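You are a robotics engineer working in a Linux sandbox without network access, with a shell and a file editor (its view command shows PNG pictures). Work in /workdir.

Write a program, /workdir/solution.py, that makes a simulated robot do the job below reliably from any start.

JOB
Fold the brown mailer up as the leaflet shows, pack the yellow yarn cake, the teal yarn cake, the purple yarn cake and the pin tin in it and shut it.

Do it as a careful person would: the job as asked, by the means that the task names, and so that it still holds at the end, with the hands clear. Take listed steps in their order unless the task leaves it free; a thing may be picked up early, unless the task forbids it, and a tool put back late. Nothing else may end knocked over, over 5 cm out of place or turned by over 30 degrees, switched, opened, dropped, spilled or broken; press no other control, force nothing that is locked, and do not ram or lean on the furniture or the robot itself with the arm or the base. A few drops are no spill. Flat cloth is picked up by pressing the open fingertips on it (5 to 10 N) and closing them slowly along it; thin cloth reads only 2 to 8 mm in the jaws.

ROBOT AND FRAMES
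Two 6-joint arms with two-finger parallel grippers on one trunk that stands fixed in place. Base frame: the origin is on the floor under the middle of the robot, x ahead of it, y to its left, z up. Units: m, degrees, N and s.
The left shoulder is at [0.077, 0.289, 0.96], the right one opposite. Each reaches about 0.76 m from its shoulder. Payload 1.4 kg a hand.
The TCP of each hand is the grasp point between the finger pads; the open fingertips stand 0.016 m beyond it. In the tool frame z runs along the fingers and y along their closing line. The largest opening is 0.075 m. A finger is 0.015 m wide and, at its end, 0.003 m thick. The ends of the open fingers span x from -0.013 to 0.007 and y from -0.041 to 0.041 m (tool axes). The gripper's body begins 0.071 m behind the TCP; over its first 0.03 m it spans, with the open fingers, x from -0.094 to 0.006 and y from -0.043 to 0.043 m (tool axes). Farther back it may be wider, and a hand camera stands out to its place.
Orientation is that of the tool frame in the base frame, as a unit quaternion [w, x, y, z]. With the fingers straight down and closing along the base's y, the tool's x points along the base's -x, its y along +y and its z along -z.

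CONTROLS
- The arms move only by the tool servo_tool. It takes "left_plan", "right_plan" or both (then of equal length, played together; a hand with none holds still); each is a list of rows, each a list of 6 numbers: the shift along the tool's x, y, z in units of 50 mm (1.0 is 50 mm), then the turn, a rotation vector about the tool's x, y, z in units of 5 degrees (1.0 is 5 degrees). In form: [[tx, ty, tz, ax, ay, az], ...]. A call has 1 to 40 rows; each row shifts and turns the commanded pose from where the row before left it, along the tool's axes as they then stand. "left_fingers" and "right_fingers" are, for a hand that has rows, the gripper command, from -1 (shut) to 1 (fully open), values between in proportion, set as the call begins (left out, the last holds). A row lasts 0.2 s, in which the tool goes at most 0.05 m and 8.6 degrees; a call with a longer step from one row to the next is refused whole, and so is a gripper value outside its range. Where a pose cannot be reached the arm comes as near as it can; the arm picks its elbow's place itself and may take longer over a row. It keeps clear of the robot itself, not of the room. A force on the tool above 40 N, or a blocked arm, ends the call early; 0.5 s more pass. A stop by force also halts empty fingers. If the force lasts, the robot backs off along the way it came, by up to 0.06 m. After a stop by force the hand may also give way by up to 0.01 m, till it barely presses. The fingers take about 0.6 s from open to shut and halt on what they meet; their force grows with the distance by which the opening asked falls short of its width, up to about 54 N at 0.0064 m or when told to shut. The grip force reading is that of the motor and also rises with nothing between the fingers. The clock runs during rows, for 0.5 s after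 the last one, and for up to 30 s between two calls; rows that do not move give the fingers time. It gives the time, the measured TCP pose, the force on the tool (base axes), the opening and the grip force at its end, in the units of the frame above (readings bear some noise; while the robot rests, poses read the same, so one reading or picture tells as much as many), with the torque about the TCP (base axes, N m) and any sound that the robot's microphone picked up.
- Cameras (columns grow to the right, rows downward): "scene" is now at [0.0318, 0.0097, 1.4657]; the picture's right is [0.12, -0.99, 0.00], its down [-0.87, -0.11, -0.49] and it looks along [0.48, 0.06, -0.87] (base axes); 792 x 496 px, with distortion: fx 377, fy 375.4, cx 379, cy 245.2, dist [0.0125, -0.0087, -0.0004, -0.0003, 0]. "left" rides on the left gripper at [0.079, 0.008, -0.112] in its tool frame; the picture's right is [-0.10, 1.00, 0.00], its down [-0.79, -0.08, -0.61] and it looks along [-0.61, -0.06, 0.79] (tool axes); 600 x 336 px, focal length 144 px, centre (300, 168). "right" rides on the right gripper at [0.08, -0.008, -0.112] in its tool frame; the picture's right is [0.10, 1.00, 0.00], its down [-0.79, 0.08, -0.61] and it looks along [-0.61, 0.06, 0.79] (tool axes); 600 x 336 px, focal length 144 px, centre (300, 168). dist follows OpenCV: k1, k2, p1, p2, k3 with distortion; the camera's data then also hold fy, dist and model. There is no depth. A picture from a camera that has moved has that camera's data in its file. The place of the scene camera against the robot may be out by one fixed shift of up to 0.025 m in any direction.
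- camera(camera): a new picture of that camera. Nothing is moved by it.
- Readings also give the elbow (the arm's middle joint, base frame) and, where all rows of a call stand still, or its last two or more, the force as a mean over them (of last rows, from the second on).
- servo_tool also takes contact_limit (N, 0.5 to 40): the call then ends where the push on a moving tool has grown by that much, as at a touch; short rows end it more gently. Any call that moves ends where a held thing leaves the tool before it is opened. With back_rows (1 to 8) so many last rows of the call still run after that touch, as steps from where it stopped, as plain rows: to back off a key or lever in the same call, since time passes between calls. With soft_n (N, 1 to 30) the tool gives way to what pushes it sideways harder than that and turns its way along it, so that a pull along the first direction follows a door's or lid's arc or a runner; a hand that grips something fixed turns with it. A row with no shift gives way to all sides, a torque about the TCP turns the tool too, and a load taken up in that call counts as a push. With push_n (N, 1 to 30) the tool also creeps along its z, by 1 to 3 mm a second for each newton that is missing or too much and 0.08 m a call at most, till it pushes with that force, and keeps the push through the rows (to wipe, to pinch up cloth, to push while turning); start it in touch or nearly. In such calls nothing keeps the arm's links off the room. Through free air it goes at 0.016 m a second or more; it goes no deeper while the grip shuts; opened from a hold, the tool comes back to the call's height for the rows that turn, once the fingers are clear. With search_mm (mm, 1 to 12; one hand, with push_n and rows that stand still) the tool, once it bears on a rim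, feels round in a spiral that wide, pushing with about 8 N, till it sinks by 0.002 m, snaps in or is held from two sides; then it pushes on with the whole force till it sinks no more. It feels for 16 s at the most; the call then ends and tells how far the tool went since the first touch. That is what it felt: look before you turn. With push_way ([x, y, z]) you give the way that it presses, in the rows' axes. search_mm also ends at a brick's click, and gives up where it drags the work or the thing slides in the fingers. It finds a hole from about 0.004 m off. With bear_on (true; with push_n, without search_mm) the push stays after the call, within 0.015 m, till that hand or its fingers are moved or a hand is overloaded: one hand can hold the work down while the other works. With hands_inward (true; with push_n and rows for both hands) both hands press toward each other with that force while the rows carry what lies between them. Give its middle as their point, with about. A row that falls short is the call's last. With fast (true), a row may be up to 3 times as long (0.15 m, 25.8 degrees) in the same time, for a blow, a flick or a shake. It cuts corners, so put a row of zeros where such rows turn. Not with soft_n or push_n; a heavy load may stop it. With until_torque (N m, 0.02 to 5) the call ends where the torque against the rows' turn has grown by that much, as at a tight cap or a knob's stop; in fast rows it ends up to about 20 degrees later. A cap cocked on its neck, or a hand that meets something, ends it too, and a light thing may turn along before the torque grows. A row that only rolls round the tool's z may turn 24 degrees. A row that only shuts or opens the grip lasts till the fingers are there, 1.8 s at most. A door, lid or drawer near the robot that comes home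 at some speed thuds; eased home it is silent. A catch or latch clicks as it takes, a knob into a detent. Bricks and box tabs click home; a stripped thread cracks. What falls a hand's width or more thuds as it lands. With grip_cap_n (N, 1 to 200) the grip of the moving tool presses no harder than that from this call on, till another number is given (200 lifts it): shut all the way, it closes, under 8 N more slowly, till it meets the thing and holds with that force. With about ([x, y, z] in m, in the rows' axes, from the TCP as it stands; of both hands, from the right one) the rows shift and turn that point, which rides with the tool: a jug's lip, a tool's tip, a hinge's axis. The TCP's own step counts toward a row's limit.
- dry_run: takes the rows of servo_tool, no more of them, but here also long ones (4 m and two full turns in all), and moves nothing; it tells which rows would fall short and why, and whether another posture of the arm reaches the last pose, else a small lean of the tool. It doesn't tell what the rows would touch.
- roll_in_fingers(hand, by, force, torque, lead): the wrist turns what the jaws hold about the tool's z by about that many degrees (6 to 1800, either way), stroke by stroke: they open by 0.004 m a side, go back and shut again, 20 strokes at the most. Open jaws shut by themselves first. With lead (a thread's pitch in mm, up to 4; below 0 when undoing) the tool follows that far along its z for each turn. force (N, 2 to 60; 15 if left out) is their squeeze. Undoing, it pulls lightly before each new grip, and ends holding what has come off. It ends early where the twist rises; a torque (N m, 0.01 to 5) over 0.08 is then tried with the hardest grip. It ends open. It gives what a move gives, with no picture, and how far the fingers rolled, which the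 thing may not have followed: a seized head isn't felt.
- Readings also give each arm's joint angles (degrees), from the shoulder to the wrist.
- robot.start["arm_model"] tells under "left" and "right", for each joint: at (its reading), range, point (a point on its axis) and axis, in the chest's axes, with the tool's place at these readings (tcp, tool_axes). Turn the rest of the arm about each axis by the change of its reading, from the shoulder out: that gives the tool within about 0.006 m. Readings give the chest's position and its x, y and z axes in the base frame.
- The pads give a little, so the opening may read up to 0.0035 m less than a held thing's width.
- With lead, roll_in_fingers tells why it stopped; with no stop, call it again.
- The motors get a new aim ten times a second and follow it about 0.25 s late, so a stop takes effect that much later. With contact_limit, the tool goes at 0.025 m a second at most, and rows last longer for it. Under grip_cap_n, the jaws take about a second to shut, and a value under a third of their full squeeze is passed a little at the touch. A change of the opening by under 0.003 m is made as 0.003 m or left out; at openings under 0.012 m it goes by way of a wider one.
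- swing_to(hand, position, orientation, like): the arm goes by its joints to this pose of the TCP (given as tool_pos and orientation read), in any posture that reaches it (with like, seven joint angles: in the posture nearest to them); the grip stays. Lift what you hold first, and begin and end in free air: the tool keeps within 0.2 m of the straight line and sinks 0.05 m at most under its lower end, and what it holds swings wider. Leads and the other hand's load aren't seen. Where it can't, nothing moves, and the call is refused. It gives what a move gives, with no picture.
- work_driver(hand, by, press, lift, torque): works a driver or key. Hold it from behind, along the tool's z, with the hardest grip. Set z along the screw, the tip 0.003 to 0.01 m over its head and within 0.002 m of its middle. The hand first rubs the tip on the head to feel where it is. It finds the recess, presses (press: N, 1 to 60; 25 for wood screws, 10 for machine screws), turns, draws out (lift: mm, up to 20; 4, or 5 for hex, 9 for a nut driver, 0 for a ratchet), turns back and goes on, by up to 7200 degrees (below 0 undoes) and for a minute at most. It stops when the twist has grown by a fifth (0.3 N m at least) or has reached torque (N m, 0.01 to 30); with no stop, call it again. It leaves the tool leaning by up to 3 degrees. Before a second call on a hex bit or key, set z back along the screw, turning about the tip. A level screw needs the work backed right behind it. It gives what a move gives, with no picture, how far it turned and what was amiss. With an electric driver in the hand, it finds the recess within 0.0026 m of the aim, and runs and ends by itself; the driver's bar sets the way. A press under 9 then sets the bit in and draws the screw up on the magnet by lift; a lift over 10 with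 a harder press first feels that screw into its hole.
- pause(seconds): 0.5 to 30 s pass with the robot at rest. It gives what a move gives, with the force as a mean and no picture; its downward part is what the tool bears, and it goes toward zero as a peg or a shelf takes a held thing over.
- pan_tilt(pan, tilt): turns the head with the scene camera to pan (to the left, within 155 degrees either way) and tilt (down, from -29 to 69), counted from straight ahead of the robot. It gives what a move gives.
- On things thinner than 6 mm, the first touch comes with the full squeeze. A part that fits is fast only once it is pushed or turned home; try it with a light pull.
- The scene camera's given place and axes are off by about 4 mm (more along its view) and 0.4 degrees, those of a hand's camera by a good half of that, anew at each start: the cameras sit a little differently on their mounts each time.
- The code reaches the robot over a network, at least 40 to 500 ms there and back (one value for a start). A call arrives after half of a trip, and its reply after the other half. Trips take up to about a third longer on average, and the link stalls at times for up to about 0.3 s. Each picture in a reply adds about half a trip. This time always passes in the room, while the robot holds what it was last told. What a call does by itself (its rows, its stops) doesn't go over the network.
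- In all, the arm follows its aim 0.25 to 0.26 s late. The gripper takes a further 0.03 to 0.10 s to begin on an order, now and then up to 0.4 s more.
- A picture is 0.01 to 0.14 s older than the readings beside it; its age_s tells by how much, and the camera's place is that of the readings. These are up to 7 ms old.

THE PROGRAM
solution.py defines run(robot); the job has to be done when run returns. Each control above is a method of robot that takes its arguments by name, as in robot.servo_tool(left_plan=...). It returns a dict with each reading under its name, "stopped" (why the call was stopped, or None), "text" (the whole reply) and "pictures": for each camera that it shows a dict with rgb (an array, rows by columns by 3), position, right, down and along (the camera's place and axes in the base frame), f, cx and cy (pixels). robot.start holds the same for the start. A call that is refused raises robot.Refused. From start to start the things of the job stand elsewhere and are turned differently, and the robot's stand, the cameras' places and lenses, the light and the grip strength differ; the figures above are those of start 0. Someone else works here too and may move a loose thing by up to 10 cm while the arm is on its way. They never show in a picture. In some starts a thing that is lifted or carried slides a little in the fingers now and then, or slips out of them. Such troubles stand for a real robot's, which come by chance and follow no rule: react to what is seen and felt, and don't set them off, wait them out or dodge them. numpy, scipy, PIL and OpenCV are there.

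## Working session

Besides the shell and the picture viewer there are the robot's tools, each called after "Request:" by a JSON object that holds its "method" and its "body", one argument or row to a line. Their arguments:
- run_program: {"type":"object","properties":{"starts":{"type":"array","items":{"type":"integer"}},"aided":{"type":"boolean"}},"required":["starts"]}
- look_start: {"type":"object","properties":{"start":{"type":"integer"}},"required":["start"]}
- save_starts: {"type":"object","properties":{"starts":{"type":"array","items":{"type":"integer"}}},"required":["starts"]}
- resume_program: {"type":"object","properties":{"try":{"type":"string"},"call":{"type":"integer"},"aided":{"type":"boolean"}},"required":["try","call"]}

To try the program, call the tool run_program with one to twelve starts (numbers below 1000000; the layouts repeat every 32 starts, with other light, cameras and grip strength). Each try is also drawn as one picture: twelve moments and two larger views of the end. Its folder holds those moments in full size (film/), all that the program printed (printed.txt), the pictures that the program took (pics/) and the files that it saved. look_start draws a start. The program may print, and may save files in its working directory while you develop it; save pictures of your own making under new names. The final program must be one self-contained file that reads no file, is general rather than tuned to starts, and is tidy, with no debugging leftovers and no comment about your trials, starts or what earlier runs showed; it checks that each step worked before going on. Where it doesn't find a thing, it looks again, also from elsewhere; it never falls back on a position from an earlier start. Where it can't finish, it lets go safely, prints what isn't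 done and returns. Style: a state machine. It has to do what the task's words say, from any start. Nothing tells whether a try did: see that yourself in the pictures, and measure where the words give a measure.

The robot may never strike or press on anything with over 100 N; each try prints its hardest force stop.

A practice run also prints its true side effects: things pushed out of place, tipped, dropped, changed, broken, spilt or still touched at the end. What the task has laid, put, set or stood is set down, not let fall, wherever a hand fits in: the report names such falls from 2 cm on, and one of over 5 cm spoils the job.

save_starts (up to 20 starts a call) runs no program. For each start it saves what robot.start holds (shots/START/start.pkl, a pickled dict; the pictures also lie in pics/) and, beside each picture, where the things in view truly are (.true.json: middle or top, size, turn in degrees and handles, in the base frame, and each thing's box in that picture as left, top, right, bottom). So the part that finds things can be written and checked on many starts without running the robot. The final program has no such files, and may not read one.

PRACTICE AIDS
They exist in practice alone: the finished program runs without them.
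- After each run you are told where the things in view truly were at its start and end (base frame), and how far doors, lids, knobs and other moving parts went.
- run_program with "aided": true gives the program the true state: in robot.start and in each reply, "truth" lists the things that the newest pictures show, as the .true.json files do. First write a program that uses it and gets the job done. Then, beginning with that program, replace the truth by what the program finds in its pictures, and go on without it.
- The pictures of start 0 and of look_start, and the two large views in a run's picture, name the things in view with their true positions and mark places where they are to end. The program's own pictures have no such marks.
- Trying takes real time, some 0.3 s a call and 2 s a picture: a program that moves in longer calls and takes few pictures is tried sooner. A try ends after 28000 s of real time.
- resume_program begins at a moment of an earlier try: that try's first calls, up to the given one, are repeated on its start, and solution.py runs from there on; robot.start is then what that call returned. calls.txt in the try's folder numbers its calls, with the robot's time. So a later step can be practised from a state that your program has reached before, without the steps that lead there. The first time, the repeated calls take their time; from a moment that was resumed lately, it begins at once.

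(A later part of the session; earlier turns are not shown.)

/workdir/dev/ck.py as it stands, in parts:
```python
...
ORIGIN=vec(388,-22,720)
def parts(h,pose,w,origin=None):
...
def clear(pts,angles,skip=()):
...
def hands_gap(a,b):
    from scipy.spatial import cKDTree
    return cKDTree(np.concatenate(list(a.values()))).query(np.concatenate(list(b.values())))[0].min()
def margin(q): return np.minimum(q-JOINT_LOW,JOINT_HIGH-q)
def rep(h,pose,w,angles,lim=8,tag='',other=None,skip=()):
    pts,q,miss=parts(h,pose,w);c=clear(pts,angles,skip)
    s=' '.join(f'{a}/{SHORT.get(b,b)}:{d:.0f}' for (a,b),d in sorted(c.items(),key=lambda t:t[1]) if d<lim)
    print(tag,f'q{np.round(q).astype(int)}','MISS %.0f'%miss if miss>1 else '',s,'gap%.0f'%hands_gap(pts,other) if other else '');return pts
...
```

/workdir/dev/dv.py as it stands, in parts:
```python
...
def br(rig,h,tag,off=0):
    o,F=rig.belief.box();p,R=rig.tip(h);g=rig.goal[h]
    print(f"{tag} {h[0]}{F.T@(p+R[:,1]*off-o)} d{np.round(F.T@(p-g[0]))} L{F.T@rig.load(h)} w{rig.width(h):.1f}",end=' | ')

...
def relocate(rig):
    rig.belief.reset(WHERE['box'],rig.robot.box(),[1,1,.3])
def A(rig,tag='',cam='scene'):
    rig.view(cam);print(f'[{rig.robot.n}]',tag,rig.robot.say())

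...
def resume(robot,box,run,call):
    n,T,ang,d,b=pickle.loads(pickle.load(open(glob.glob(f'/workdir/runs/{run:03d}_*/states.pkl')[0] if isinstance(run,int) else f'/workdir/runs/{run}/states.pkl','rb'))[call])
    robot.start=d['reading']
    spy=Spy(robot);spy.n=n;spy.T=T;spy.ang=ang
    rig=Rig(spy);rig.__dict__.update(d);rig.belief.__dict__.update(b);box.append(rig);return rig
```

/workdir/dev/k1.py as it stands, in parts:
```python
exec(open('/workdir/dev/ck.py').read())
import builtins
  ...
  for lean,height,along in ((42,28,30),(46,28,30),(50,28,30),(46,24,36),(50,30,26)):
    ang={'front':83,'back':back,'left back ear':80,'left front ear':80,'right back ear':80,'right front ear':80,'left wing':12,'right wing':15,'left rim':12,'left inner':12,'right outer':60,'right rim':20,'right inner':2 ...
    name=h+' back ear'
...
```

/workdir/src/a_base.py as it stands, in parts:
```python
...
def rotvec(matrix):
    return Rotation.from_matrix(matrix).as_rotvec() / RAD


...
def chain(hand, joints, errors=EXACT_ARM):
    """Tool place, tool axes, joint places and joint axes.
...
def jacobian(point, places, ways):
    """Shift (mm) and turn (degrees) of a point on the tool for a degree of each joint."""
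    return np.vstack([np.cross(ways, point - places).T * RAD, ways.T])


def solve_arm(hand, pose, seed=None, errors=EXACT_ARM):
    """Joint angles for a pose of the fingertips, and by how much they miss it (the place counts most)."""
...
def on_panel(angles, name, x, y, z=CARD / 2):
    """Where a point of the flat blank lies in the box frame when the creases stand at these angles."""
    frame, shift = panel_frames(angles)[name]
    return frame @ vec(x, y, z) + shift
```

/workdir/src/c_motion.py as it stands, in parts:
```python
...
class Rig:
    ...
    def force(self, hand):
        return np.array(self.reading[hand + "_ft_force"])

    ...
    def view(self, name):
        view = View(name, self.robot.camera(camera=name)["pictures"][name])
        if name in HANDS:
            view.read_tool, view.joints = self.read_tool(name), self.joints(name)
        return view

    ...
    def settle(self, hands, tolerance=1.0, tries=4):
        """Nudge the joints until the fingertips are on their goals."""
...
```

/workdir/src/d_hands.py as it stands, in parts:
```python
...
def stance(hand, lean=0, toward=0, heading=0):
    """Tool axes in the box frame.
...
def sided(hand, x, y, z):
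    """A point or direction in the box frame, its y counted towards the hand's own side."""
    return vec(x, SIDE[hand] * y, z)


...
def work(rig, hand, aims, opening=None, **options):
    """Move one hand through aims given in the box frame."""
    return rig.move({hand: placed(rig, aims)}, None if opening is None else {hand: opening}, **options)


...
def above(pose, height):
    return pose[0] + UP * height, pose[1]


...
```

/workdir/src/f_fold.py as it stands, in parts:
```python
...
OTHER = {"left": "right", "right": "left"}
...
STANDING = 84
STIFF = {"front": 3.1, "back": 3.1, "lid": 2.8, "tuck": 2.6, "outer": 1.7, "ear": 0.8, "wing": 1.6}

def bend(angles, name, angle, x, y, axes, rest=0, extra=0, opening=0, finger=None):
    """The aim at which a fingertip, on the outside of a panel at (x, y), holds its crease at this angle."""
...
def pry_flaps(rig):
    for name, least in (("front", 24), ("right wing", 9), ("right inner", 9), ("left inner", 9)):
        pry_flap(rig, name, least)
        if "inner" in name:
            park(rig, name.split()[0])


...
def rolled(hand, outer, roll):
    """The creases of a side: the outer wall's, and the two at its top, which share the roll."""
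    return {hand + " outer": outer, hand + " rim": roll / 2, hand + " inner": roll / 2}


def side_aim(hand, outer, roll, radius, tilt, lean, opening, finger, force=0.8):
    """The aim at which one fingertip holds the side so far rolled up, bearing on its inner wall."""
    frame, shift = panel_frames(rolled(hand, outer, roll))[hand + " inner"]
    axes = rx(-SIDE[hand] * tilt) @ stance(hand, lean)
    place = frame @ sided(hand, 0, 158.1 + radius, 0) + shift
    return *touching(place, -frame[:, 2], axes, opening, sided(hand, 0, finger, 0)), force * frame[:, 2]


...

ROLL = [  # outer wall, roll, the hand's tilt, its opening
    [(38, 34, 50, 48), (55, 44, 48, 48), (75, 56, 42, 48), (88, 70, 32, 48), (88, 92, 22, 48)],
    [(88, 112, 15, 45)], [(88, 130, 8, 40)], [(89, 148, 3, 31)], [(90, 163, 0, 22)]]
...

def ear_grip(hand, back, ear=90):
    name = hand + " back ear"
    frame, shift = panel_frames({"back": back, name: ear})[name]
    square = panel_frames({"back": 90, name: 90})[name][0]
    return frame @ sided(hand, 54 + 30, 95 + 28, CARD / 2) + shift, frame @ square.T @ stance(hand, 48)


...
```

Request:
{"method": "resume_program", "body": {
  "try": "065_start12",
  "call": 348,
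  "aided": true
}}

```text
start 12: the program ran to its end; ended at 835 s after 39 calls; force stops 0; side effects: yarn box left back ear is still touched; picture: runs/067_start12/film.png
truly, at the start (base frame, m): brown mailer middle [0.384, -0.015, 0.721], turned -78.0 degrees; yellow yarn cake middle [0.503, -0.303, 0.734], turned 29.0 degrees; brown mailer inside top [0.388, -0.015, 0.723], turned -78.0 degrees; teal yarn cake middle [0.309, -0.266, 0.734], turned -35.0 degrees; purple yarn cake middle [0.41, 0.251, 0.734], turned -152.0 degrees; pin tin middle [0.492, 0.182, 0.73], turned 15.0 degrees; brown mailer right front ear middle [0.33, -0.147, 0.721], turned to -0.0 degrees (shut 90.0, open 0.0); brown mailer right wall top middle [0.415, -0.167, 0.721], turned to 0.0 degrees (shut 90.0, open 0.0); brown mailer right inner wall middle [0.421, -0.196, 0.721], turned to 0.0 degrees (shut 90.0, open 0.0); brown mailer right outer wall middle [0.409, -0.138, 0.721], turned to -0.0 degrees (shut 90.0, open 0.0); brown mailer right back ear middle [0.485, -0.116, 0.721], turned to 0.0 degrees (shut 90.0, open 0.0); brown mailer front wall middle [0.305, -0.031, 0.721], turned to 0.0 degrees (shut 90.0, open 0.0); brown mailer back wall middle [0.463, 0.001, 0.721], turned to -0.0 degrees (shut 90.0, open 0.0); brown mailer right lid wing middle [0.562, -0.087, 0.721], turned to 0.0 degrees (shut 90.0, open 0.0); brown mailer lid middle [0.54, 0.016, 0.721], turned to -0.0 degrees (shut 90.0, open 0.0); brown mailer left front ear middle [0.283, 0.085, 0.721], turned to -0.0 degrees (shut 90.0, open 0.0)
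truly, at the end (base frame, m): brown mailer middle [0.4, -0.017, 0.721], turned -86.0 degrees; yellow yarn cake middle [0.486, -0.268, 0.734], turned 27.0 degrees; brown mailer inside top [0.404, -0.017, 0.723], turned -86.0 degrees; teal yarn cake middle [0.284, -0.328, 0.734], turned -35.0 degrees; purple yarn cake middle [0.301, 0.33, 0.734], turned -152.0 degrees; pin tin middle [0.401, 0.39, 0.73], turned 14.0 degrees; brown mailer left back ear middle [0.424, 0.079, 0.747], turned to 91.9 degrees (shut 90.0, open 0.0); brown mailer left outer wall middle [0.392, 0.1, 0.74], turned to 45.2 degrees (shut 90.0, open 0.0); brown mailer left wall top middle [0.391, 0.121, 0.762], turned to 1.4 degrees (shut 90.0, open 0.0); brown mailer left front ear middle [0.361, 0.075, 0.749], turned to 90.6 degrees (shut 90.0, open 0.0); brown mailer right inner wall middle [0.407, -0.123, 0.782], turned to 77.2 degrees (shut 90.0, open 0.0); brown mailer left inner wall middle [0.39, 0.131, 0.789], turned to 25.1 degrees (shut 90.0, open 0.0); brown mailer right wall top middle [0.409, -0.146, 0.768], turned to 24.8 degrees (shut 90.0, open 0.0); brown mailer right front ear middle [0.374, -0.115, 0.749], turned to 87.7 degrees (shut 90.0, open 0.0); brown mailer left lid wing middle [0.446, 0.093, 0.828], turned to 0.0 degrees (shut 90.0, open 0.0); brown mailer right lid wing middle [0.457, -0.119, 0.828], turned to 9.9 degrees (shut 90.0, open 0.0)
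truly, parts that move: brown mailer right front ear turns from 90 (shut) to 0 (open) degrees: -0 at the start, -0 to 101.6 on the way, 87.7 at the end; brown mailer right wall top turns from 90 (shut) to 0 (open) degrees: 0 at the start, 0 to 50.9 on the way, 24.8 at the end; brown mailer right inner wall turns from 90 (shut) to 0 (open) degrees: 0 at the start, 0 to 126.4 on the way, 77.2 at the end; brown mailer right outer wall turns from 90 (shut) to 0 (open) degrees: -0 at the start, -0 to 91.1 on the way, 89.1 at the end; brown mailer right back ear turns from 90 (shut) to 0 (open) degrees: 0 at the start, 0 to 93.8 on the way, 89.5 at the end; brown mailer front wall turns from 90 (shut) to 0 (open) degrees: 0 at the start, 0 to 85.4 on the way, 85.3 at the end; brown mailer back wall turns from 90 (shut) to 0 (open) degrees: -0 at the start, -0 to 77.9 on the way, 77.9 at the end; brown mailer right lid wing turns from 90 (shut) to 0 (open) degrees: 0 at the start, 0 to 14.4 on the way, 9.9 at the end
pinch l[40.2 97.6 40. ] d[ 1. -1.  1.] L[-0.4  0.2  0.5] w2.4 | [354]  box[402. -17.   4.] z2 t0 front:85 back:69 Lo:45 Lr:1 Li:25 Lfe:91 Lbe:82
down l[31.  92.2 35.4] d[-2. -3. -1.] L[ 0.3  0.3 -7.5] w2.4 | [356]  box[402. -18.   5.] z2 t0 front:85 back:78 Lo:45 Lr:1 Li:25 Lfe:91 Lbe:89
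(38, 34) r[  -1.7 -172.    56.3] d[-2.  5.  2.] L[ 0.9  0.5 -0.1] w47.9 | [359]  box[402. -18.   5.] z2 t0 Lo:45 Lr:1 Li:25 Lfe:91 Lbe:89 Ro:50 Rr:1 Ri:21 Rfe:94
(55, 44) r[  -0.7 -144.5   71.4] d[-1.  3.  1.] L[ 0.3  0.6 -0.1] w47.9 | [361]  box[402. -18.   5.] z2 t0 Lo:45 Lr:1 Li:25 Lfe:91 Lbe:89 Ro:67 Rr:1 Ri:21 Rfe:94
(75, 56) r[  -4.4 -107.7   73. ] d[-4.  2. -1.] L[ 1.6  1.7 -2.4] w47.9 | [363]  box[401. -18.   4.] z2 t0 Lo:45 Lr:1 Li:25 Lfe:91 Lbe:90 Ro:90 Rr:3 Ri:24 Rfe:94 Rbe:90
(88, 70) r[ -1.3 -88.6  65.7] d[-1. -3. -1.] L[ 2.5  2.7 -4.5] w47.9 | [365]  box[401. -18.   4.] z1 t0 Lo:45 Lr:1 Li:25 Lfe:91 Lbe:90 Ro:91 Rr:19 Ri:45 Rfe:102 Rbe:94
(88, 92) r[  1.5 -82.7  58.5] d[ 2. -1.  2.] L[ 2.4  1.6 -4.7] w47.9 | [367]  box[401. -18.   4.] z1 t0 Lo:45 Lr:1 Li:25 Lfe:91 Lbe:90 Ro:91 Rr:33 Ri:50 Rfe:102 Rbe:94
(88, 112) r[  6.  -79.2  50.9] d[6. 2. 6.] L[ 1.4  0.2 -3.9] w44.8 | [369]  box[402. -18.   4.] z1 t0 Lo:45 Lr:1 Li:25 Lfe:91 Lbe:90 Ro:91 Rr:37 Ri:63 Rfe:97 Rbe:92
upright l[24.5 94.1 29.9] d[-2. -1. -2.] L[ 1.   0.1 -8. ] w2.4 | [371]  box[401. -18.   5.] z1 t0 Lo:45 Lr:1 Li:25 Lfe:91 Lbe:91 Ro:90 Rr:37 Ri:64 Rfe:94 Rbe:90
(88, 130) r[  6.8 -81.   42.4] d[7. 2. 6.] L[-0.  -0.6 -2.3] w39.9 | [373]  box[401. -18.   5.] z1 t0 Lo:45 Lr:1 Li:25 Lfe:91 Lbe:91 Ro:90 Rr:38 Ri:80 Rfe:94 Rbe:90
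(89, 148) r[  7.1 -85.1  33. ] d[7. 0. 6.] L[-0.2 -0.6 -1.8] w31.8 | [375]  box[401. -18.   5.] z1 t0 Lo:45 Lr:1 Li:25 Lfe:91 Lbe:91 Ro:90 Rr:39 Ri:102 Rfe:94 Rbe:90
(90, 163) r[  6.2 -91.3  25.9] d[ 6. -2.  4.] L[-0.  -0.4 -1.9] w22.4 | [377]  box[401. -17.   4.] z1 t0 Lo:45 Lr:1 Li:25 Lfe:91 Lbe:91 Ro:90 Rr:37 Ri:125 Rfe:90 Rbe:90
crimp r[  6.1 -93.   23.9] d[6. 2. 4.] L[-0.   0.1 -1.4] w11.2 | [381]  box[401. -17.   4.] z1 t0 Lo:45 Lr:1 Li:25 Lfe:91 Lbe:91 Ro:91 Rr:49 Ri:125 Rfe:90
[384] open box[401. -17.   4.] z1 t0 Lo:45 Lr:1 Li:25 Lfe:91 Lbe:91 Ro:89 Rr:40 Ri:112 Rfe:90
[386] end box[400. -17.   4.] z1 t0 Lo:45 Lr:1 Li:25 Lfe:91 Lbe:92 Rr:25 Ri:77 Rfe:88 Rw:10
[387] end box[400. -17.   4.] z1 t0 Lo:45 Lr:1 Li:25 Lfe:91 Lbe:92 Rr:25 Ri:77 Rfe:88 Rw:10
END call 387
```

```bash
cd /workdir; python3 - <<'E'
s=open('/workdir/src/f_fold.py').read()
s=s.replace("def side_aim(hand, outer, roll, radius, tilt, lean, opening, finger, force=0.8):","def side_aim(hand, outer, roll, radius, tilt, lean, opening, finger, force=0.8, x=0):")
s=s.replace("sided(hand, 0, 158.1 + radius, 0)","sided(hand, x, 158.1 + radius, 0)")
s=s.replace('''hand + " rim": roll / 2, hand + " inner": roll / 2}''','''hand + " rim": min(0.3 * roll, 42), hand + " inner": roll - min(0.3 * roll, 42)}''')
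a=s.index("ROLL = [");b=s.index("def ear_grip")
s=s[:a]+'''ROLL = [  # outer wall, roll, the hand's tilt and lean, its opening
    [(38, 24, 50, 36, 48), (55, 30, 48, 38, 48), (75, 36, 42, 42, 48), (88, 50, 36, 45, 48), (89, 70, 30, 48, 48),
     (90, 92, 22, 50, 48)],
    [(90, 112, 15, 52, 45)], [(90, 130, 8, 52, 40)], [(90, 148, 3, 52, 31)], [(90, 163, 0, 52, 21)]]


def roll_side_path(hand):
    return [[side_aim(hand, outer, roll, 37, tilt, lean, opening, -1, 1.2, 28) for outer, roll, tilt, lean, opening in stage]
            for stage in ROLL]


'''+s[b:]
open('/workdir/src/f_fold.py','w').write(s)
E
cat > dev/k2.py <<'E'
exec(open('/workdir/dev/ck.py').read())
ORIGIN[:]=(396,-15,720)
h='right';o='left'
base={'front':85,'back':89,'right front ear':90,'right back ear':90,'left front ear':85,'left back ear':90,'right wing':14,'left outer':42,'left rim':5,'left inner':25}
P=rep(o,ear_grip(o,89),3,base,12,'hold',skip=('left back ear',))
for st,ps in zip(ROLL,roll_side_path(h)):
    for s,p in zip(st,ps): rep(h,p[:2],s[4],{**base,**rolled(h,*s[:2])},8,f'roll {s}',P,skip=(('tip','right inner'),))
for z in (22,10):
  pose=(sided(h,28,94.8,z),stance(h,52))
  rep(h,pose,10,{**base,**rolled(h,90,176)},12,'crimp',P)
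q,_=solve_arm(h,(pose[0]+ORIGIN,pose[1]));J=jacobian(pose[0]+ORIGIN,*chain(h,q)[2:])
F=vec(0,0,-20);r=pose[1]@vec(7,0,-87);st=J.T@(np.r_[F,np.cross(r,F)]/vec(RAD,RAD,RAD,1,1,1))/STIFFNESS;print(r,st,J[:3]@st)
E
python3 dev/k2.py
```

```text
hold q[ 40  33 130 -22 118  30]  body/Li:9 fing/Lfe:11 
roll (38, 24, 50, 36, 48) q[ -6  35 143 -43  47  30]  fing/Ri:2 gap215
roll (55, 30, 48, 38, 48) q[  0  29 146 -45  54  35]  fing/Ri:7 gap187
roll (75, 36, 42, 42, 48) q[ 10  24 148 -46  68  38]   gap151
roll (88, 50, 36, 45, 48) q[ 20  24 148 -46  81  40]   gap123
roll (89, 70, 30, 48, 48) q[ 25  25 147 -47  91  38]  tip/Ro:5 tip/Rr:6 gap114
roll (90, 92, 22, 50, 48) q[ 30  27 145 -45 100  35]  tip/Ro:2 tip/Rbe:6 fing/Ro:6 tip/Rr:7 fing/Rr:7 gap100
roll (90, 112, 15, 52, 45) q[ 34  29 143 -44 108  33]  tip/Ro:2 fing/Ro:4 tip/Rbe:5 tip/Rr:7 fing/Rr:7 fing/Rbe:8 gap94
roll (90, 130, 8, 52, 40) q[ 36  31 140 -40 113  30]  tip/Ro:2 fing/Ro:4 tip/Rbe:6 fing/Rr:6 tip/Rr:6 fing/Ri:7 fing/Rbe:7 gap87
roll (90, 148, 3, 52, 31) q[ 38  33 139 -38 117  27]  tip/Ro:2 fing/Ro:3 fing/Rr:4 fing/Ri:5 tip/Rbe:5 fing/Rbe:6 tip/Rr:6 body/Rr:7 body/Ri:8 gap78
roll (90, 163, 0, 52, 21) q[ 38  34 138 -37 119  26]  fing/Ro:1 tip/Ro:1 fing/Rr:1 fing/Ri:3 body/Rr:3 body/Ri:4 fing/Rbe:5 tip/Rbe:5 fing/Rfe:6 gap75
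crimp q[ 38  35 138 -39 119  25]  tip/Ri:0 fing/Rr:0 fing/Ri:0 fing/Ro:0 tip/Ro:0 body/Ri:3 body/Rr:3 tip/Rbe:3 fing/Rbe:3 fing/Rfe:3 body/Ro:6 body/Rfe:10 tip/Rr:10 gap79
crimp q[ 38  38 138 -41 119  25]  tip/Ri:0 fing/Ri:0 fing/Ro:0 tip/Ro:0 fing/Rr:0 body/Ro:0 body/Rr:1 body/Ri:2 tip/floor:2 fing/Rfe:3 tip/Rbe:3 fing/Rbe:3 body/Rfe:4 cam/table:7 body/front:11 gap82
[-72.9   0.   48. ] [ 0.   4.7  2.4 10.  -2.1 -0. ] [-59.2 -37.5 -67.8]
```

```bash
cd /workdir; cat > solution.py <<'E'
exec(open('/workdir/dev/dv.py').read())
@dev
def run(robot,box):
    rig=resume(robot,box,67,356);relocate(rig)
    h='right';o=OTHER[h]
    P=roll_side_path(h)
    work(rig,h,(P[0][0][0]-P[0][0][1][:,2]*40,P[0][0][1]),48,step=30)
    for i,(st,ps) in enumerate(zip(ROLL,P)):
        if i==2: work(rig,o,(*ear_grip(o,89),-7*UP),least=3)
        work(rig,h,ps,st[0][4],step=8,hold=1);br(rig,h,st[-1][:2]);A(rig,'',h)
    R=stance(h,50);r=R@vec(7,0,-80)
    work(rig,h,(sided(h,28,94.8,22),R),12,hold=4);br(rig,h,'12');A(rig,'',h)
    for z,F in ((18,2),(15,5),(12,9),(12,13),(12,17),(12,20)):
        work(rig,h,(sided(h,28,94.8,z),R,np.r_[-F*UP,np.cross(r,-F*UP)]),least=3);br(rig,h,(z,F));A(rig,'',h)
    rig.view('scene');rig.view(o)
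E
```

```text
(no output)
```

Request:
{"method": "resume_program", "body": {
  "try": "067_start12",
  "call": 356,
  "aided": true
}}

```text
start 12: the program ran to its end; ended at 836 s after 28 calls; force stops 0; side effects: yarn box left back ear is still touched; yarn box right side is still touched; yarn box right inner is still touched; yarn box right roll is still touched; picture: runs/068_start12/film.png
truly, at the start (base frame, m): brown mailer middle [0.384, -0.015, 0.721], turned -78.0 degrees; yellow yarn cake middle [0.503, -0.303, 0.734], turned 29.0 degrees; brown mailer inside top [0.388, -0.015, 0.723], turned -78.0 degrees; teal yarn cake middle [0.309, -0.266, 0.734], turned -35.0 degrees; purple yarn cake middle [0.41, 0.251, 0.734], turned -152.0 degrees; pin tin middle [0.492, 0.182, 0.73], turned 15.0 degrees; brown mailer right front ear middle [0.33, -0.147, 0.721], turned to -0.0 degrees (shut 90.0, open 0.0); brown mailer right wall top middle [0.415, -0.167, 0.721], turned to 0.0 degrees (shut 90.0, open 0.0); brown mailer right inner wall middle [0.421, -0.196, 0.721], turned to 0.0 degrees (shut 90.0, open 0.0); brown mailer right outer wall middle [0.409, -0.138, 0.721], turned to -0.0 degrees (shut 90.0, open 0.0); brown mailer right back ear middle [0.485, -0.116, 0.721], turned to 0.0 degrees (shut 90.0, open 0.0); brown mailer front wall middle [0.305, -0.031, 0.721], turned to 0.0 degrees (shut 90.0, open 0.0); brown mailer back wall middle [0.463, 0.001, 0.721], turned to -0.0 degrees (shut 90.0, open 0.0); brown mailer right lid wing middle [0.562, -0.087, 0.721], turned to 0.0 degrees (shut 90.0, open 0.0); brown mailer lid middle [0.54, 0.016, 0.721], turned to -0.0 degrees (shut 90.0, open 0.0); brown mailer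 left front ear middle [0.283, 0.085, 0.721], turned to -0.0 degrees (shut 90.0, open 0.0)
truly, at the end (base frame, m): brown mailer middle [0.402, -0.019, 0.721], turned -85.0 degrees; yellow yarn cake middle [0.486, -0.268, 0.734], turned 27.0 degrees; brown mailer inside top [0.406, -0.019, 0.723], turned -85.0 degrees; teal yarn cake middle [0.284, -0.328, 0.734], turned -35.0 degrees; purple yarn cake middle [0.301, 0.33, 0.734], turned -152.0 degrees; pin tin middle [0.401, 0.39, 0.73], turned 14.0 degrees; brown mailer right outer wall middle [0.41, -0.117, 0.748], turned to 90.4 degrees (shut 90.0, open 0.0); brown mailer right inner wall middle [0.41, -0.109, 0.752], turned to 120.1 degrees (shut 90.0, open 0.0); brown mailer left back ear middle [0.425, 0.078, 0.747], turned to 90.8 degrees (shut 90.0, open 0.0); brown mailer left outer wall middle [0.392, 0.098, 0.74], turned to 45.2 degrees (shut 90.0, open 0.0); brown mailer right wall top middle [0.41, -0.114, 0.776], turned to 56.2 degrees (shut 90.0, open 0.0); brown mailer left wall top middle [0.391, 0.119, 0.762], turned to 1.4 degrees (shut 90.0, open 0.0); brown mailer left front ear middle [0.362, 0.073, 0.748], turned to 90.6 degrees (shut 90.0, open 0.0); brown mailer right front ear middle [0.378, -0.116, 0.748], turned to 89.9 degrees (shut 90.0, open 0.0); brown mailer left inner wall middle [0.39, 0.129, 0.789], turned to 25.1 degrees (shut 90.0, open 0.0); brown mailer left lid wing middle [0.447, 0.091, 0.828], turned to 0.0 degrees (shut 90.0, open 0.0)
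truly, parts that move: brown mailer right front ear turns from 90 (shut) to 0 (open) degrees: -0 at the start, -0 to 94.5 on the way, 89.9 at the end; brown mailer right wall top turns from 90 (shut) to 0 (open) degrees: 0 at the start, 0 to 56.2 on the way, 56.2 at the end; brown mailer right inner wall turns from 90 (shut) to 0 (open) degrees: 0 at the start, 0 to 133.5 on the way, 120.1 at the end; brown mailer right outer wall turns from 90 (shut) to 0 (open) degrees: -0 at the start, -0 to 90.8 on the way, 90.4 at the end; brown mailer right back ear turns from 90 (shut) to 0 (open) degrees: 0 at the start, 0 to 91.9 on the way, 89.9 at the end; brown mailer front wall turns from 90 (shut) to 0 (open) degrees: 0 at the start, 0 to 85.4 on the way, 85.3 at the end; brown mailer back wall turns from 90 (shut) to 0 (open) degrees: -0 at the start, -0 to 78 on the way, 78 at the end; brown mailer right lid wing turns from 90 (shut) to 0 (open) degrees: 0 at the start, 0 to 14.4 on the way, 10.6 at the end
(90, 92) r[ 32.6 -81.6  61.5] d[ 5. -0.  5.] L[ 2.9  1.4 -4.8] w47.9 | [359]  box[402. -19.   5.] z1 t0 Lo:45 Lr:1 Li:25 Lfe:91 Lbe:89 Ro:91 Rr:17 Ri:66 Rbe:92 Rw:14
(90, 112) r[ 31.7 -80.4  50.8] d[4. 0. 5.] L[ 0.3 -0.4 -1.2] w44.8 | [361]  box[402. -19.   5.] z1 t0 Lo:45 Lr:1 Li:25 Lfe:91 Lbe:89 Ro:91 Rr:17 Ri:86 Rfe:94 Rbe:91
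(90, 130) r[ 33.2 -81.8  43.3] d[5. 1. 6.] L[-1.2 -1.1 -0.5] w39.9 | [364]  box[402. -19.   5.] z1 t0 Lo:45 Lr:1 Li:25 Lfe:91 Lbe:91 Ro:90 Rr:15 Ri:104 Rfe:94 Rbe:90
(90, 148) r[ 34.1 -87.6  35.2] d[ 6. -1.  5.] L[-0.8 -0.6 -0.9] w31.8 | [366]  box[402. -18.   5.] z1 t0 Lo:45 Lr:1 Li:25 Lfe:91 Lbe:91 Ro:89 Rr:14 Ri:126 Rfe:93 Rbe:89
(90, 163) r[ 34.2 -91.1  31.4] d[ 6. -0.  6.] L[-0.1 -0.6 -1.2] w21.7 | [368]  box[402. -18.   5.] z1 t0 Lo:45 Lr:1 Li:25 Lfe:91 Lbe:91 Ro:90 Rr:22 Ri:134 Rfe:90 Rbe:90
12 r[ 37.1 -93.3  30. ] d[9. 2. 8.] L[ 1.1  0.6 -3.5] w12.6 | [370]  box[403. -19.   6.] z1 t0 Lo:45 Lr:1 Li:25 Lfe:91 Lbe:90 Ro:90 Rr:43 Ri:127 Rfe:90 Rbe:90
   ![371] stopped in row 1 (right hand): the held thing left the tool; the commanded pose is now the measured one ['stopped in row 1 (right hand): the held thing left the tool; the commanded pose is now the measured one']
(18, 2) r[ 36.8 -93.7  29.4] d[ 9.  1. 11.] L[-2.7 -0.5  4. ] w12.6 | [372]  box[403. -19.   5.] z2 t0 Lo:45 Lr:1 Li:25 Lfe:91 Lbe:90 Ro:90 Rr:45 Ri:126 Rfe:90 Rbe:90
(15, 5) r[ 35.6 -93.7  22.9] d[8. 1. 8.] L[-0.1  0.3 -4.8] w12.3 | [374]  box[403. -19.   5.] z1 t0 Lo:45 Lr:1 Li:25 Lfe:91 Lbe:90 Ro:90 Rr:50 Ri:124 Rfe:90 Rbe:90
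   ![375] stopped in row 5 (right hand): the held thing left the tool; the commanded pose is now the measured one ['stopped in row 5 (right hand): the held thing left the tool; the commanded pose is now the measured one']
(12, 9) r[ 32.  -95.6  13.6] d[ 4. -1.  2.] L[ 0.7 -0.5  0.4] w11.9 | [376]  box[402. -19.   5.] z2 t0 Lo:45 Lr:1 Li:25 Lfe:91 Lbe:91 Ro:90 Rr:54 Ri:122 Rfe:90 Rbe:90
(12, 13) r[ 28.  -94.4   9.5] d[-0.  0. -3.] L[-1.5 -0.7 -7.5] w11.9 | [378]  box[402. -19.   5.] z1 t0 Lo:45 Lr:1 Li:25 Lfe:91 Lbe:91 Ro:90 Rr:54 Ri:121 Rfe:90 Rbe:90
(12, 17) r[ 25.8 -95.5   7.7] d[-2. -1. -4.] L[ -0.7  -0.8 -11. ] w11.5 | [380]  box[402. -19.   5.] z2 t0 Lo:45 Lr:1 Li:25 Lfe:91 Lbe:91 Ro:90 Rr:55 Ri:121 Rfe:90 Rbe:90
(12, 20) r[ 26.5 -94.9   7.9] d[-2. -0. -4.] L[ -1.9  -1.  -10.1] w11.5 | [382]  box[402. -19.   5.] z1 t0 Lo:45 Lr:1 Li:25 Lfe:91 Lbe:91 Ro:90 Rr:56 Ri:120 Rfe:90 Rbe:90
END call 384
```

```bash
cd /workdir; cat >> src/f_fold.py <<'E'


def rim_aim(hand, outer, rim, lean, inward=0, down=0):
    """The aim at which the ends of the shut fingers bear on the top of the folded side."""
    top = on_panel({hand + " outer": outer, hand + " rim": rim}, hand + " rim", -28, SIDE[hand] * 158.1)
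    axes = stance(hand, lean, 90, -68)
    return top - axes[:, 2] * CARD / 2, axes, sided(hand, 0, -inward, -down)


def inner_aim(hand, total, force=0):
    """The aim at which the other hand's fingertips hold this side's inner wall so far rolled over."""
    angles = {hand + " outer": 90, hand + " rim": 75}
    return bend(angles, hand + " inner", total - 75, 0, SIDE[hand] * 196, stance(OTHER[hand], 50, 50, -40), 200, force)
E
sed -i 's/"outer": 1.7,/"outer": 1.7, "inner": 1.7,/' src/f_fold.py
cat > dev/k2.py <<'E'
exec(open('/workdir/dev/ck.py').read())
ORIGIN[:]=(396,-15,720)
for h in HANDS[::-1]:
  o=OTHER[h]
  base={'front':85,'back':89,'right front ear':90,'right back ear':90,'left front ear':90,'left back ear':90,'right wing':14,o+' outer':45 if h=='right' else 90,o+' rim':5 if h=='right' else 90,o+' inner':25 if h=='right' else 90}
  P=rep(o,ear_grip(o,89),3,base,12,'hold',skip=(o+' back ear',))
  for outer,rim,lean in ((42,25,48),(52,25,48),(70,25,45),(90,25,35),(90,45,15),(90,80,0)):
    Q=rep(h,rim_aim(h,outer,rim,lean)[:2],0,{**base,h+' outer':outer,h+' rim':rim,h+' inner':77},14,f'{outer} {rim} {lean}',P,skip=[(a,h+b) for a in('tip','fing') for b in (' rim',' inner',' outer')])
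  for total in (115,130,150,165,180):
    rep(o,inner_aim(h,total)[:2],0,{**base,h+' outer':90,h+' rim':75,h+' inner':total-75},14,f'inner {total}',Q,skip=[('tip',h+' inner')])
E
python3 dev/k2.py
```

```text
hold q[ 40  33 130 -22 118  30]  body/Li:5 fing/Lfe:11 
42 25 48 q[ -3  44 120  20  42  63]  body/table:14 gap187
52 25 48 q[ -2  43 120  19  42  65]   gap178
70 25 45 q[  2  39 122  17  45  71]   gap161
90 25 35 q[  9  33 122  18  55  79]  tip/Rfe:9 gap127
90 45 15 q[ 18  29 117  29  76  86]  tip/Rfe:9 body/Rw:13 gap74
90 80 0 q[ 25  31 109  39  90  93]  tip/Rfe:6 body/Rw:6 gap40
inner 115 q[ 40  42 125 -37  82  84]  body/lid:0 body/front:5 fing/lid:8 fing/Ri:12 gap27
inner 130 q[ 41  44 124 -38  83  84]  body/front:0 body/lid:0 fing/lid:8 fing/front:12 fing/Ri:13 gap23
inner 150 q[ 42  47 122 -39  84  85]  body/front:0 body/lid:0 fing/lid:8 fing/front:9 fing/Ri:13 gap16
inner 165 q[ 42  48 121 -39  84  85]  body/front:0 body/lid:0 fing/lid:8 fing/front:9 fing/Ri:11 tip/Rfe:13 gap12
inner 180 q[ 43  49 119 -38  85  86]  body/front:0 body/lid:0 tip/Rfe:5 tip/Ro:7 fing/lid:7 fing/Ri:8 fing/front:8 tip/Rbe:9 fing/Rfe:12 tip/floor:13 gap9
hold q[ 36  31 135 -27 116  27]  tip/Ro:0 tip/Ri:0 fing/Rr:0 fing/Ro:0 tip/Rr:0 fing/Ri:1 fing/Rw:8 body/Rw:10 fing/Rfe:11 
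42 25 48 q[  2  43 122  13  42  71]  body/table:14 gap187
52 25 48 q[  3  42 122  12  42  73]   gap178
70 25 45 q[  7  38 123  11  45  78]   gap161
90 25 35 q[ 14  34 122  15  56  85]  tip/Lfe:9 gap124
90 45 15 q[ 23  31 115  29  76  91]  tip/Lfe:9 gap69
90 80 0 q[ 29  34 105  41  90  97]  tip/Lfe:6 gap32
inner 115 q[ 36  40 130 -39  79  81]  body/lid:0 body/front:5 fing/lid:8 fing/Li:12 gap24
inner 130 q[ 37  42 129 -41  80  81]  body/front:0 body/lid:0 fing/lid:8 body/Rr:12 body/Ri:12 fing/front:12 fing/Li:13 gap20
inner 150 q[ 38  45 127 -42  81  82]  body/front:0 body/lid:0 fing/lid:8 fing/front:9 body/Ri:12 body/Rr:12 fing/Li:13 gap14
inner 165 q[ 39  47 126 -42  81  83]  body/front:0 body/lid:0 fing/lid:8 fing/front:9 fing/Li:11 tip/Lfe:13 gap13
inner 180 q[ 40  48 124 -42  82  83]  body/front:0 body/lid:0 tip/Lfe:5 tip/Lo:7 fing/lid:7 fing/Li:8 fing/front:8 tip/Lbe:9 fing/Lfe:12 tip/floor:13 gap11
```

```bash
cd /workdir; cat >> dev/ck.py <<'E'
def score(h,pose,w,angles,other=None,skip=(),cap=25):
    pts,q,miss=parts(h,pose,w);c=clear(pts,angles,skip)
    v=[d+(5 if a in('tip','fing') else 0) for (a,b),d in c.items()]+[margin(q).min()*1.5-miss*3]
    if other: v.append(hands_gap(pts,other)-4)
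    return np.minimum(v,cap)
def search(f,lo,hi,n=150,rounds=5,seed=0,x0=None):
    rs=np.random.RandomState(seed);lo,hi=np.array(lo,float),np.array(hi,float)
    def val(x):
        v=np.concatenate(f(*x));return v.min()-0.02*np.maximum(12-v,0).sum()
    X=lo+(hi-lo)*rs.rand(n,len(lo))
    if x0 is not None: X[0]=x0
    V=np.array([val(x) for x in X])
    for r in range(rounds):
        top=X[np.argsort(-V)[:5]];Y=np.clip(np.repeat(top,n//15,0)+rs.randn(5*(n//15),len(lo))*(hi-lo)*0.1*0.65**r,lo,hi)
        X=np.r_[X,Y];V=np.r_[V,[val(x) for x in Y]]
    for i in np.argsort(-V)[:4]: print(np.round(X[i]),round(V[i],1))
    return X[V.argmax()]
E
cat > dev/k2.py <<'E'
exec(open('/workdir/dev/ck.py').read())
ORIGIN[:]=(396,-15,720)
h='right';o='left'
base={'front':85,'back':89,'right front ear':90,'right back ear':90,'left front ear':90,'left back ear':90,'right wing':14,o+' outer':45 ,o+' rim':5 ,o+' inner':25}
Q=parts(h,rim_aim(h,90,80,8)[:2],0)[0]
def f(lean,toward,heading,x,r,show=False):
    out=[]
    for total in (125,180):
        a={**base,h+' outer':90,h+' rim':75,h+' inner':total-75}
        p=bend(a,h+' inner',total-75,x,SIDE[h]*(158.1+r),stance(o,lean,toward,heading))[:2]
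        if show: rep(o,p,0,a,20,total,Q,skip=[('tip',h+' inner')])
        out.append(score(o,p,0,a,Q,[('tip',h+' inner'),('tip',h+' outer'),('tip',h+' front ear'),('tip',h+' back ear')]))
    return out
for seed in (0,1):
  x=search(f,(20,0,-70,-25,25),(70,120,130,35,42),seed=seed);f(*x,show=True)
E
time python3 dev/k2.py
```

```text
[ 57.   7. -58. -24.  33.] 4.5
[ 59.   9. -52. -25.  31.] 4.5
[ 59.  10. -52. -24.  32.] 4.5
[ 59.   9. -46. -23.  32.] 4.5
125 q[ 61  42 124 -28 133 102]  fing/front:0 fing/Ri:7 tip/front:18 cam/plate:18 gap21
180 q[ 63  48 117 -26 134 104]  fing/front:0 fing/Ri:0 fing/Rfe:3 tip/Rfe:4 fing/Rr:5 fing/Ro:7 tip/Ro:7 wrist/plate:14 body/front:14 tip/floor:16 tip/front:16 cam/plate:18 gap16
[ 58.  67.  33. -25.  33.] 5.5
[ 56.  66.  34. -25.  34.] 5.1
[ 56.  66.  33. -25.  34.] 5.0
[ 58.  68.  36. -25.  33.] 4.9
125 q[ 41  42 125 -41  68  19]  body/lid:8 fing/front:12 fing/Ri:14 tip/front:20 gap23
180 q[ 44  47 119 -42  70  21]  fing/front:2 tip/Rfe:3 body/front:6 tip/Ro:6 body/lid:7 fing/Ri:8 cam/table:9 fing/Rr:10 fing/Rfe:11 tip/Rr:13 fing/Ro:14 tip/floor:15 tip/front:18 gap10
real	0m18.527s
user	0m18.301s
sys	0m0.082s
```

```bash
cd /workdir; cat > solution.py <<'E'
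exec(open('/workdir/dev/dv.py').read())
@dev
def run(robot,box):
    rig=resume(robot,box,67,387);A(rig);relocate(rig)
    h='right';o=OTHER[h]
    p=rim_aim(h,38,25,48)
    work(rig,h,above(p,60),0,step=30);work(rig,h,p,step=10);rig.settle([h]);br(rig,h,'at');A(rig,'',h)
    for a in ((55,25,48,.7,.5),(70,25,45,1,1),(90,25,35,1.5,1.5),(90,35,15,2,6),(90,55,5,2,11),(90,75,0,2,16),(90,90,0,2,22),(90,90,0,2,27)):
        work(rig,h,rim_aim(h,*a),step=8,least=3);br(rig,h,a);A(rig,'',h);print(rig.force(h))
    rig.view('scene');rig.view(o)
E
```

```text
(no output)
```

Request:
{"method": "resume_program", "body": {
  "try": "067_start12",
  "call": 387,
  "aided": true
}}

```text
start 12: the program ran to its end; ended at 868 s after 26 calls; force stops 0; side effects: yarn box left back ear is still touched; yarn box right roll is still touched; picture: runs/069_start12/film.png
truly, at the start (base frame, m): brown mailer middle [0.384, -0.015, 0.721], turned -78.0 degrees; yellow yarn cake middle [0.503, -0.303, 0.734], turned 29.0 degrees; brown mailer inside top [0.388, -0.015, 0.723], turned -78.0 degrees; teal yarn cake middle [0.309, -0.266, 0.734], turned -35.0 degrees; purple yarn cake middle [0.41, 0.251, 0.734], turned -152.0 degrees; pin tin middle [0.492, 0.182, 0.73], turned 15.0 degrees; brown mailer right front ear middle [0.33, -0.147, 0.721], turned to -0.0 degrees (shut 90.0, open 0.0); brown mailer right wall top middle [0.415, -0.167, 0.721], turned to 0.0 degrees (shut 90.0, open 0.0); brown mailer right inner wall middle [0.421, -0.196, 0.721], turned to 0.0 degrees (shut 90.0, open 0.0); brown mailer right outer wall middle [0.409, -0.138, 0.721], turned to -0.0 degrees (shut 90.0, open 0.0); brown mailer right back ear middle [0.485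, -0.116, 0.721], turned to 0.0 degrees (shut 90.0, open 0.0); brown mailer front wall middle [0.305, -0.031, 0.721], turned to 0.0 degrees (shut 90.0, open 0.0); brown mailer back wall middle [0.463, 0.001, 0.721], turned to -0.0 degrees (shut 90.0, open 0.0); brown mailer right lid wing middle [0.562, -0.087, 0.721], turned to 0.0 degrees (shut 90.0, open 0.0); brown mailer lid middle [0.54, 0.016, 0.721], turned to -0.0 degrees (shut 90.0, open 0.0); brown mailer left front ear middle [0.283, 0.085, 0.721], turned to -0.0 degrees (shut 90.0, open 0.0)
truly, at the end (base frame, m): brown mailer middle [0.4, -0.017, 0.721], turned -86.0 degrees; yellow yarn cake middle [0.486, -0.268, 0.734], turned 27.0 degrees; brown mailer inside top [0.404, -0.016, 0.723], turned -86.0 degrees; teal yarn cake middle [0.284, -0.328, 0.734], turned -35.0 degrees; purple yarn cake middle [0.301, 0.33, 0.734], turned -152.0 degrees; pin tin middle [0.401, 0.39, 0.73], turned 14.0 degrees; brown mailer right wall top middle [0.406, -0.112, 0.774], turned to 94.9 degrees (shut 90.0, open 0.0); brown mailer left outer wall middle [0.393, 0.1, 0.74], turned to 45.2 degrees (shut 90.0, open 0.0); brown mailer right front ear middle [0.373, -0.114, 0.749], turned to 89.3 degrees (shut 90.0, open 0.0); brown mailer left wall top middle [0.391, 0.121, 0.762], turned to 1.4 degrees (shut 90.0, open 0.0); brown mailer left front ear middle [0.361, 0.076, 0.749], turned to 90.5 degrees (shut 90.0, open 0.0); brown mailer right inner wall middle [0.405, -0.1, 0.75], turned to 65.3 degrees (shut 90.0, open 0.0); brown mailer right outer wall middle [0.406, -0.115, 0.748], turned to 88.9 degrees (shut 90.0, open 0.0); brown mailer left inner wall middle [0.391, 0.132, 0.789], turned to 25.1 degrees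 (shut 90.0, open 0.0); brown mailer left lid wing middle [0.446, 0.093, 0.828], turned to 0.0 degrees (shut 90.0, open 0.0); brown mailer right lid wing middle [0.455, -0.119, 0.828], turned to 10.1 degrees (shut 90.0, open 0.0)
truly, parts that move: brown mailer right front ear turns from 90 (shut) to 0 (open) degrees: -0 at the start, -0 to 101.6 on the way, 89.3 at the end; brown mailer right wall top turns from 90 (shut) to 0 (open) degrees: 0 at the start, 0 to 94.9 on the way, 94.9 at the end; brown mailer right inner wall turns from 90 (shut) to 0 (open) degrees: 0 at the start, 0 to 126.4 on the way, 65.3 at the end; brown mailer right outer wall turns from 90 (shut) to 0 (open) degrees: -0 at the start, -0 to 91.1 on the way, 88.9 at the end; brown mailer right back ear turns from 90 (shut) to 0 (open) degrees: 0 at the start, 0 to 93.8 on the way, 89.4 at the end; brown mailer front wall turns from 90 (shut) to 0 (open) degrees: 0 at the start, 0 to 85.3 on the way, 85.3 at the end; brown mailer back wall turns from 90 (shut) to 0 (open) degrees: -0 at the start, -0 to 77.9 on the way, 77.9 at the end; brown mailer right lid wing turns from 90 (shut) to 0 (open) degrees: 0 at the start, 0 to 10.1 on the way, 10.1 at the end
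[388]  box[400. -17.   4.] z1 t0 Lo:45 Lr:1 Li:25 Lfe:91 Lbe:92 Rr:25 Ri:77 Rfe:88 Rw:10
at r[ -27.  -143.6   42. ] d[1. 1. 1.] L[-0.1 -0.1 -0.3] w0.0 | [395]  box[400. -17.   4.] z1 t0 Lo:45 Lr:1 Li:25 Lfe:90 Lbe:92 Ro:54 Rr:25 Ri:77 Rfe:88
(55, 25, 48, 0.7, 0.5) r[ -28.1 -131.1   50.2] d[-0. -0. -2.] L[ 0.7  1.5 -0.8] w0.0 | [397]  box[400. -17.   4.] z1 t0 Lo:45 Lr:1 Li:25 Lfe:90 Lbe:92 Ro:56 Rr:25 Ri:77 Rfe:88
[ 2.6 -1.6 -2.4]
(70, 25, 45, 1, 1) r[ -29.5 -118.6   57.2] d[-2. -2. -2.] L[ 0.6  2.7 -1.9] w0.0 | [399]  box[400. -17.   4.] z1 t0 Lo:45 Lr:1 Li:25 Lfe:90 Lbe:92 Ro:67 Rr:25 Ri:76 Rfe:88
[ 2.2 -2.6 -1.6]
(90, 25, 35, 1.5, 1.5) r[-29.3 -96.9  61.1] d[-1. -1. -1.] L[ 0.4  2.3 -2.1] w0.0 | [401]  box[400. -17.   4.] z1 t0 Lo:45 Lr:1 Li:25 Lfe:90 Lbe:92 Ro:88 Rr:25 Ri:72 Rfe:89
[ 2.9 -2.1 -0.3]
(90, 35, 15, 2, 6) r[-29.  -95.7  59.5] d[-1. -1. -2.] L[-0.1  1.6 -4.8] w0.0 | [403]  box[400. -17.   4.] z1 t0 Lo:45 Lr:1 Li:25 Lfe:90 Lbe:92 Ro:89 Rr:27 Ri:72 Rfe:89
[-0.2 -2.6  2.4]
(90, 55, 5, 2, 11) r[-29.1 -95.4  57.5] d[-1. -3. -2.] L[ -0.2   2.1 -10.4] w0.0 | [405]  box[400. -17.   4.] z1 t0 Lo:45 Lr:1 Li:25 Lfe:90 Ro:88 Rr:37 Ri:72 Rfe:89 Rbe:89
[-1.6 -2.8  9.7]
(90, 75, 0, 2, 16) r[-29.3 -94.7  56.3] d[-1. -3. -2.] L[ -0.1   2.3 -16.2] w0.0 | [407]  box[400. -17.   4.] z1 t0 Lo:45 Lr:1 Li:25 Lfe:90 Ro:88 Rr:43 Ri:72 Rfe:89 Rbe:89
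[-2.2 -3.2 14.8]
(90, 90, 0, 2, 22) r[-30.3 -94.8  54.4] d[-2. -3. -2.] L[  0.    2.4 -22.5] w0.0 | [409]  box[400. -17.   4.] z1 t0 Lo:45 Lr:1 Li:25 Lfe:90 Ro:88 Rr:53 Ri:68 Rfe:89 Rbe:89
[ 0.8 -0.8 21.4]
(90, 90, 0, 2, 27) r[-30.8 -92.2  50. ] d[-3. -1. -6.] L[ -0.4   1.  -24.4] w0.0 | [411]  box[400. -17.   4.] z1 t0 Lo:45 Lr:1 Li:25 Lfe:90 Ro:89 Rr:95 Ri:65 Rfe:89 Rbe:89
[ 0.9 -1.1 24. ]
END call 413
```

```bash
cd /workdir; cat > solution.py <<'E'
exec(open('/workdir/dev/dv.py').read())
@dev
def run(robot,box):
    rig=resume(robot,box,67,371);relocate(rig)
    h='right';o=OTHER[h];s=SIDE[h]
    def aim(y,z,tilt,w,down=0,torque=0):
        # outer pad passes through the wall's top corner; inner fingertip at height z
        R=rx(-s*tilt)@stance(h,35);c=R[:,1]*np.sign(R[1,1]*s)
        yy=99.7-(w-(z-55)*np.sin(tilt*RAD))/np.cos(tilt*RAD) if y is None else y
        return sided(h,-5,yy,z+3.5)+c*w/2,R,np.r_[0,0,-down,s*torque,0,0]
    for a in ((None,56,18,22,4),(None,52,12,19,4),(None,48,5,15,3),(None,46,0,12,3)):
        work(rig,h,aim(*a),a[3],least=4,hold=3);br(rig,h,a);A(rig,'',h)
    work(rig,h,aim(None,46,0,10,4),0,hold=8,grip_cap_n=200);br(rig,h,'crimp');A(rig,'',h)
    for tilt,tq in ((-5,500),(-10,900),(-15,1200),(-20,1400),(-28,1500)):
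        z=46+tilt*0.2
        work(rig,h,aim(89.9,z,tilt,10+abs(tilt)*.2,13,tq),least=3);br(rig,h,tilt);print(np.round(rotvec(rig.tip(h)[1]@rig.goal[h][1].T)),end='');A(rig,'',h)
    rig.view('scene');rig.view(o)
E
```

```text
(no output)
```

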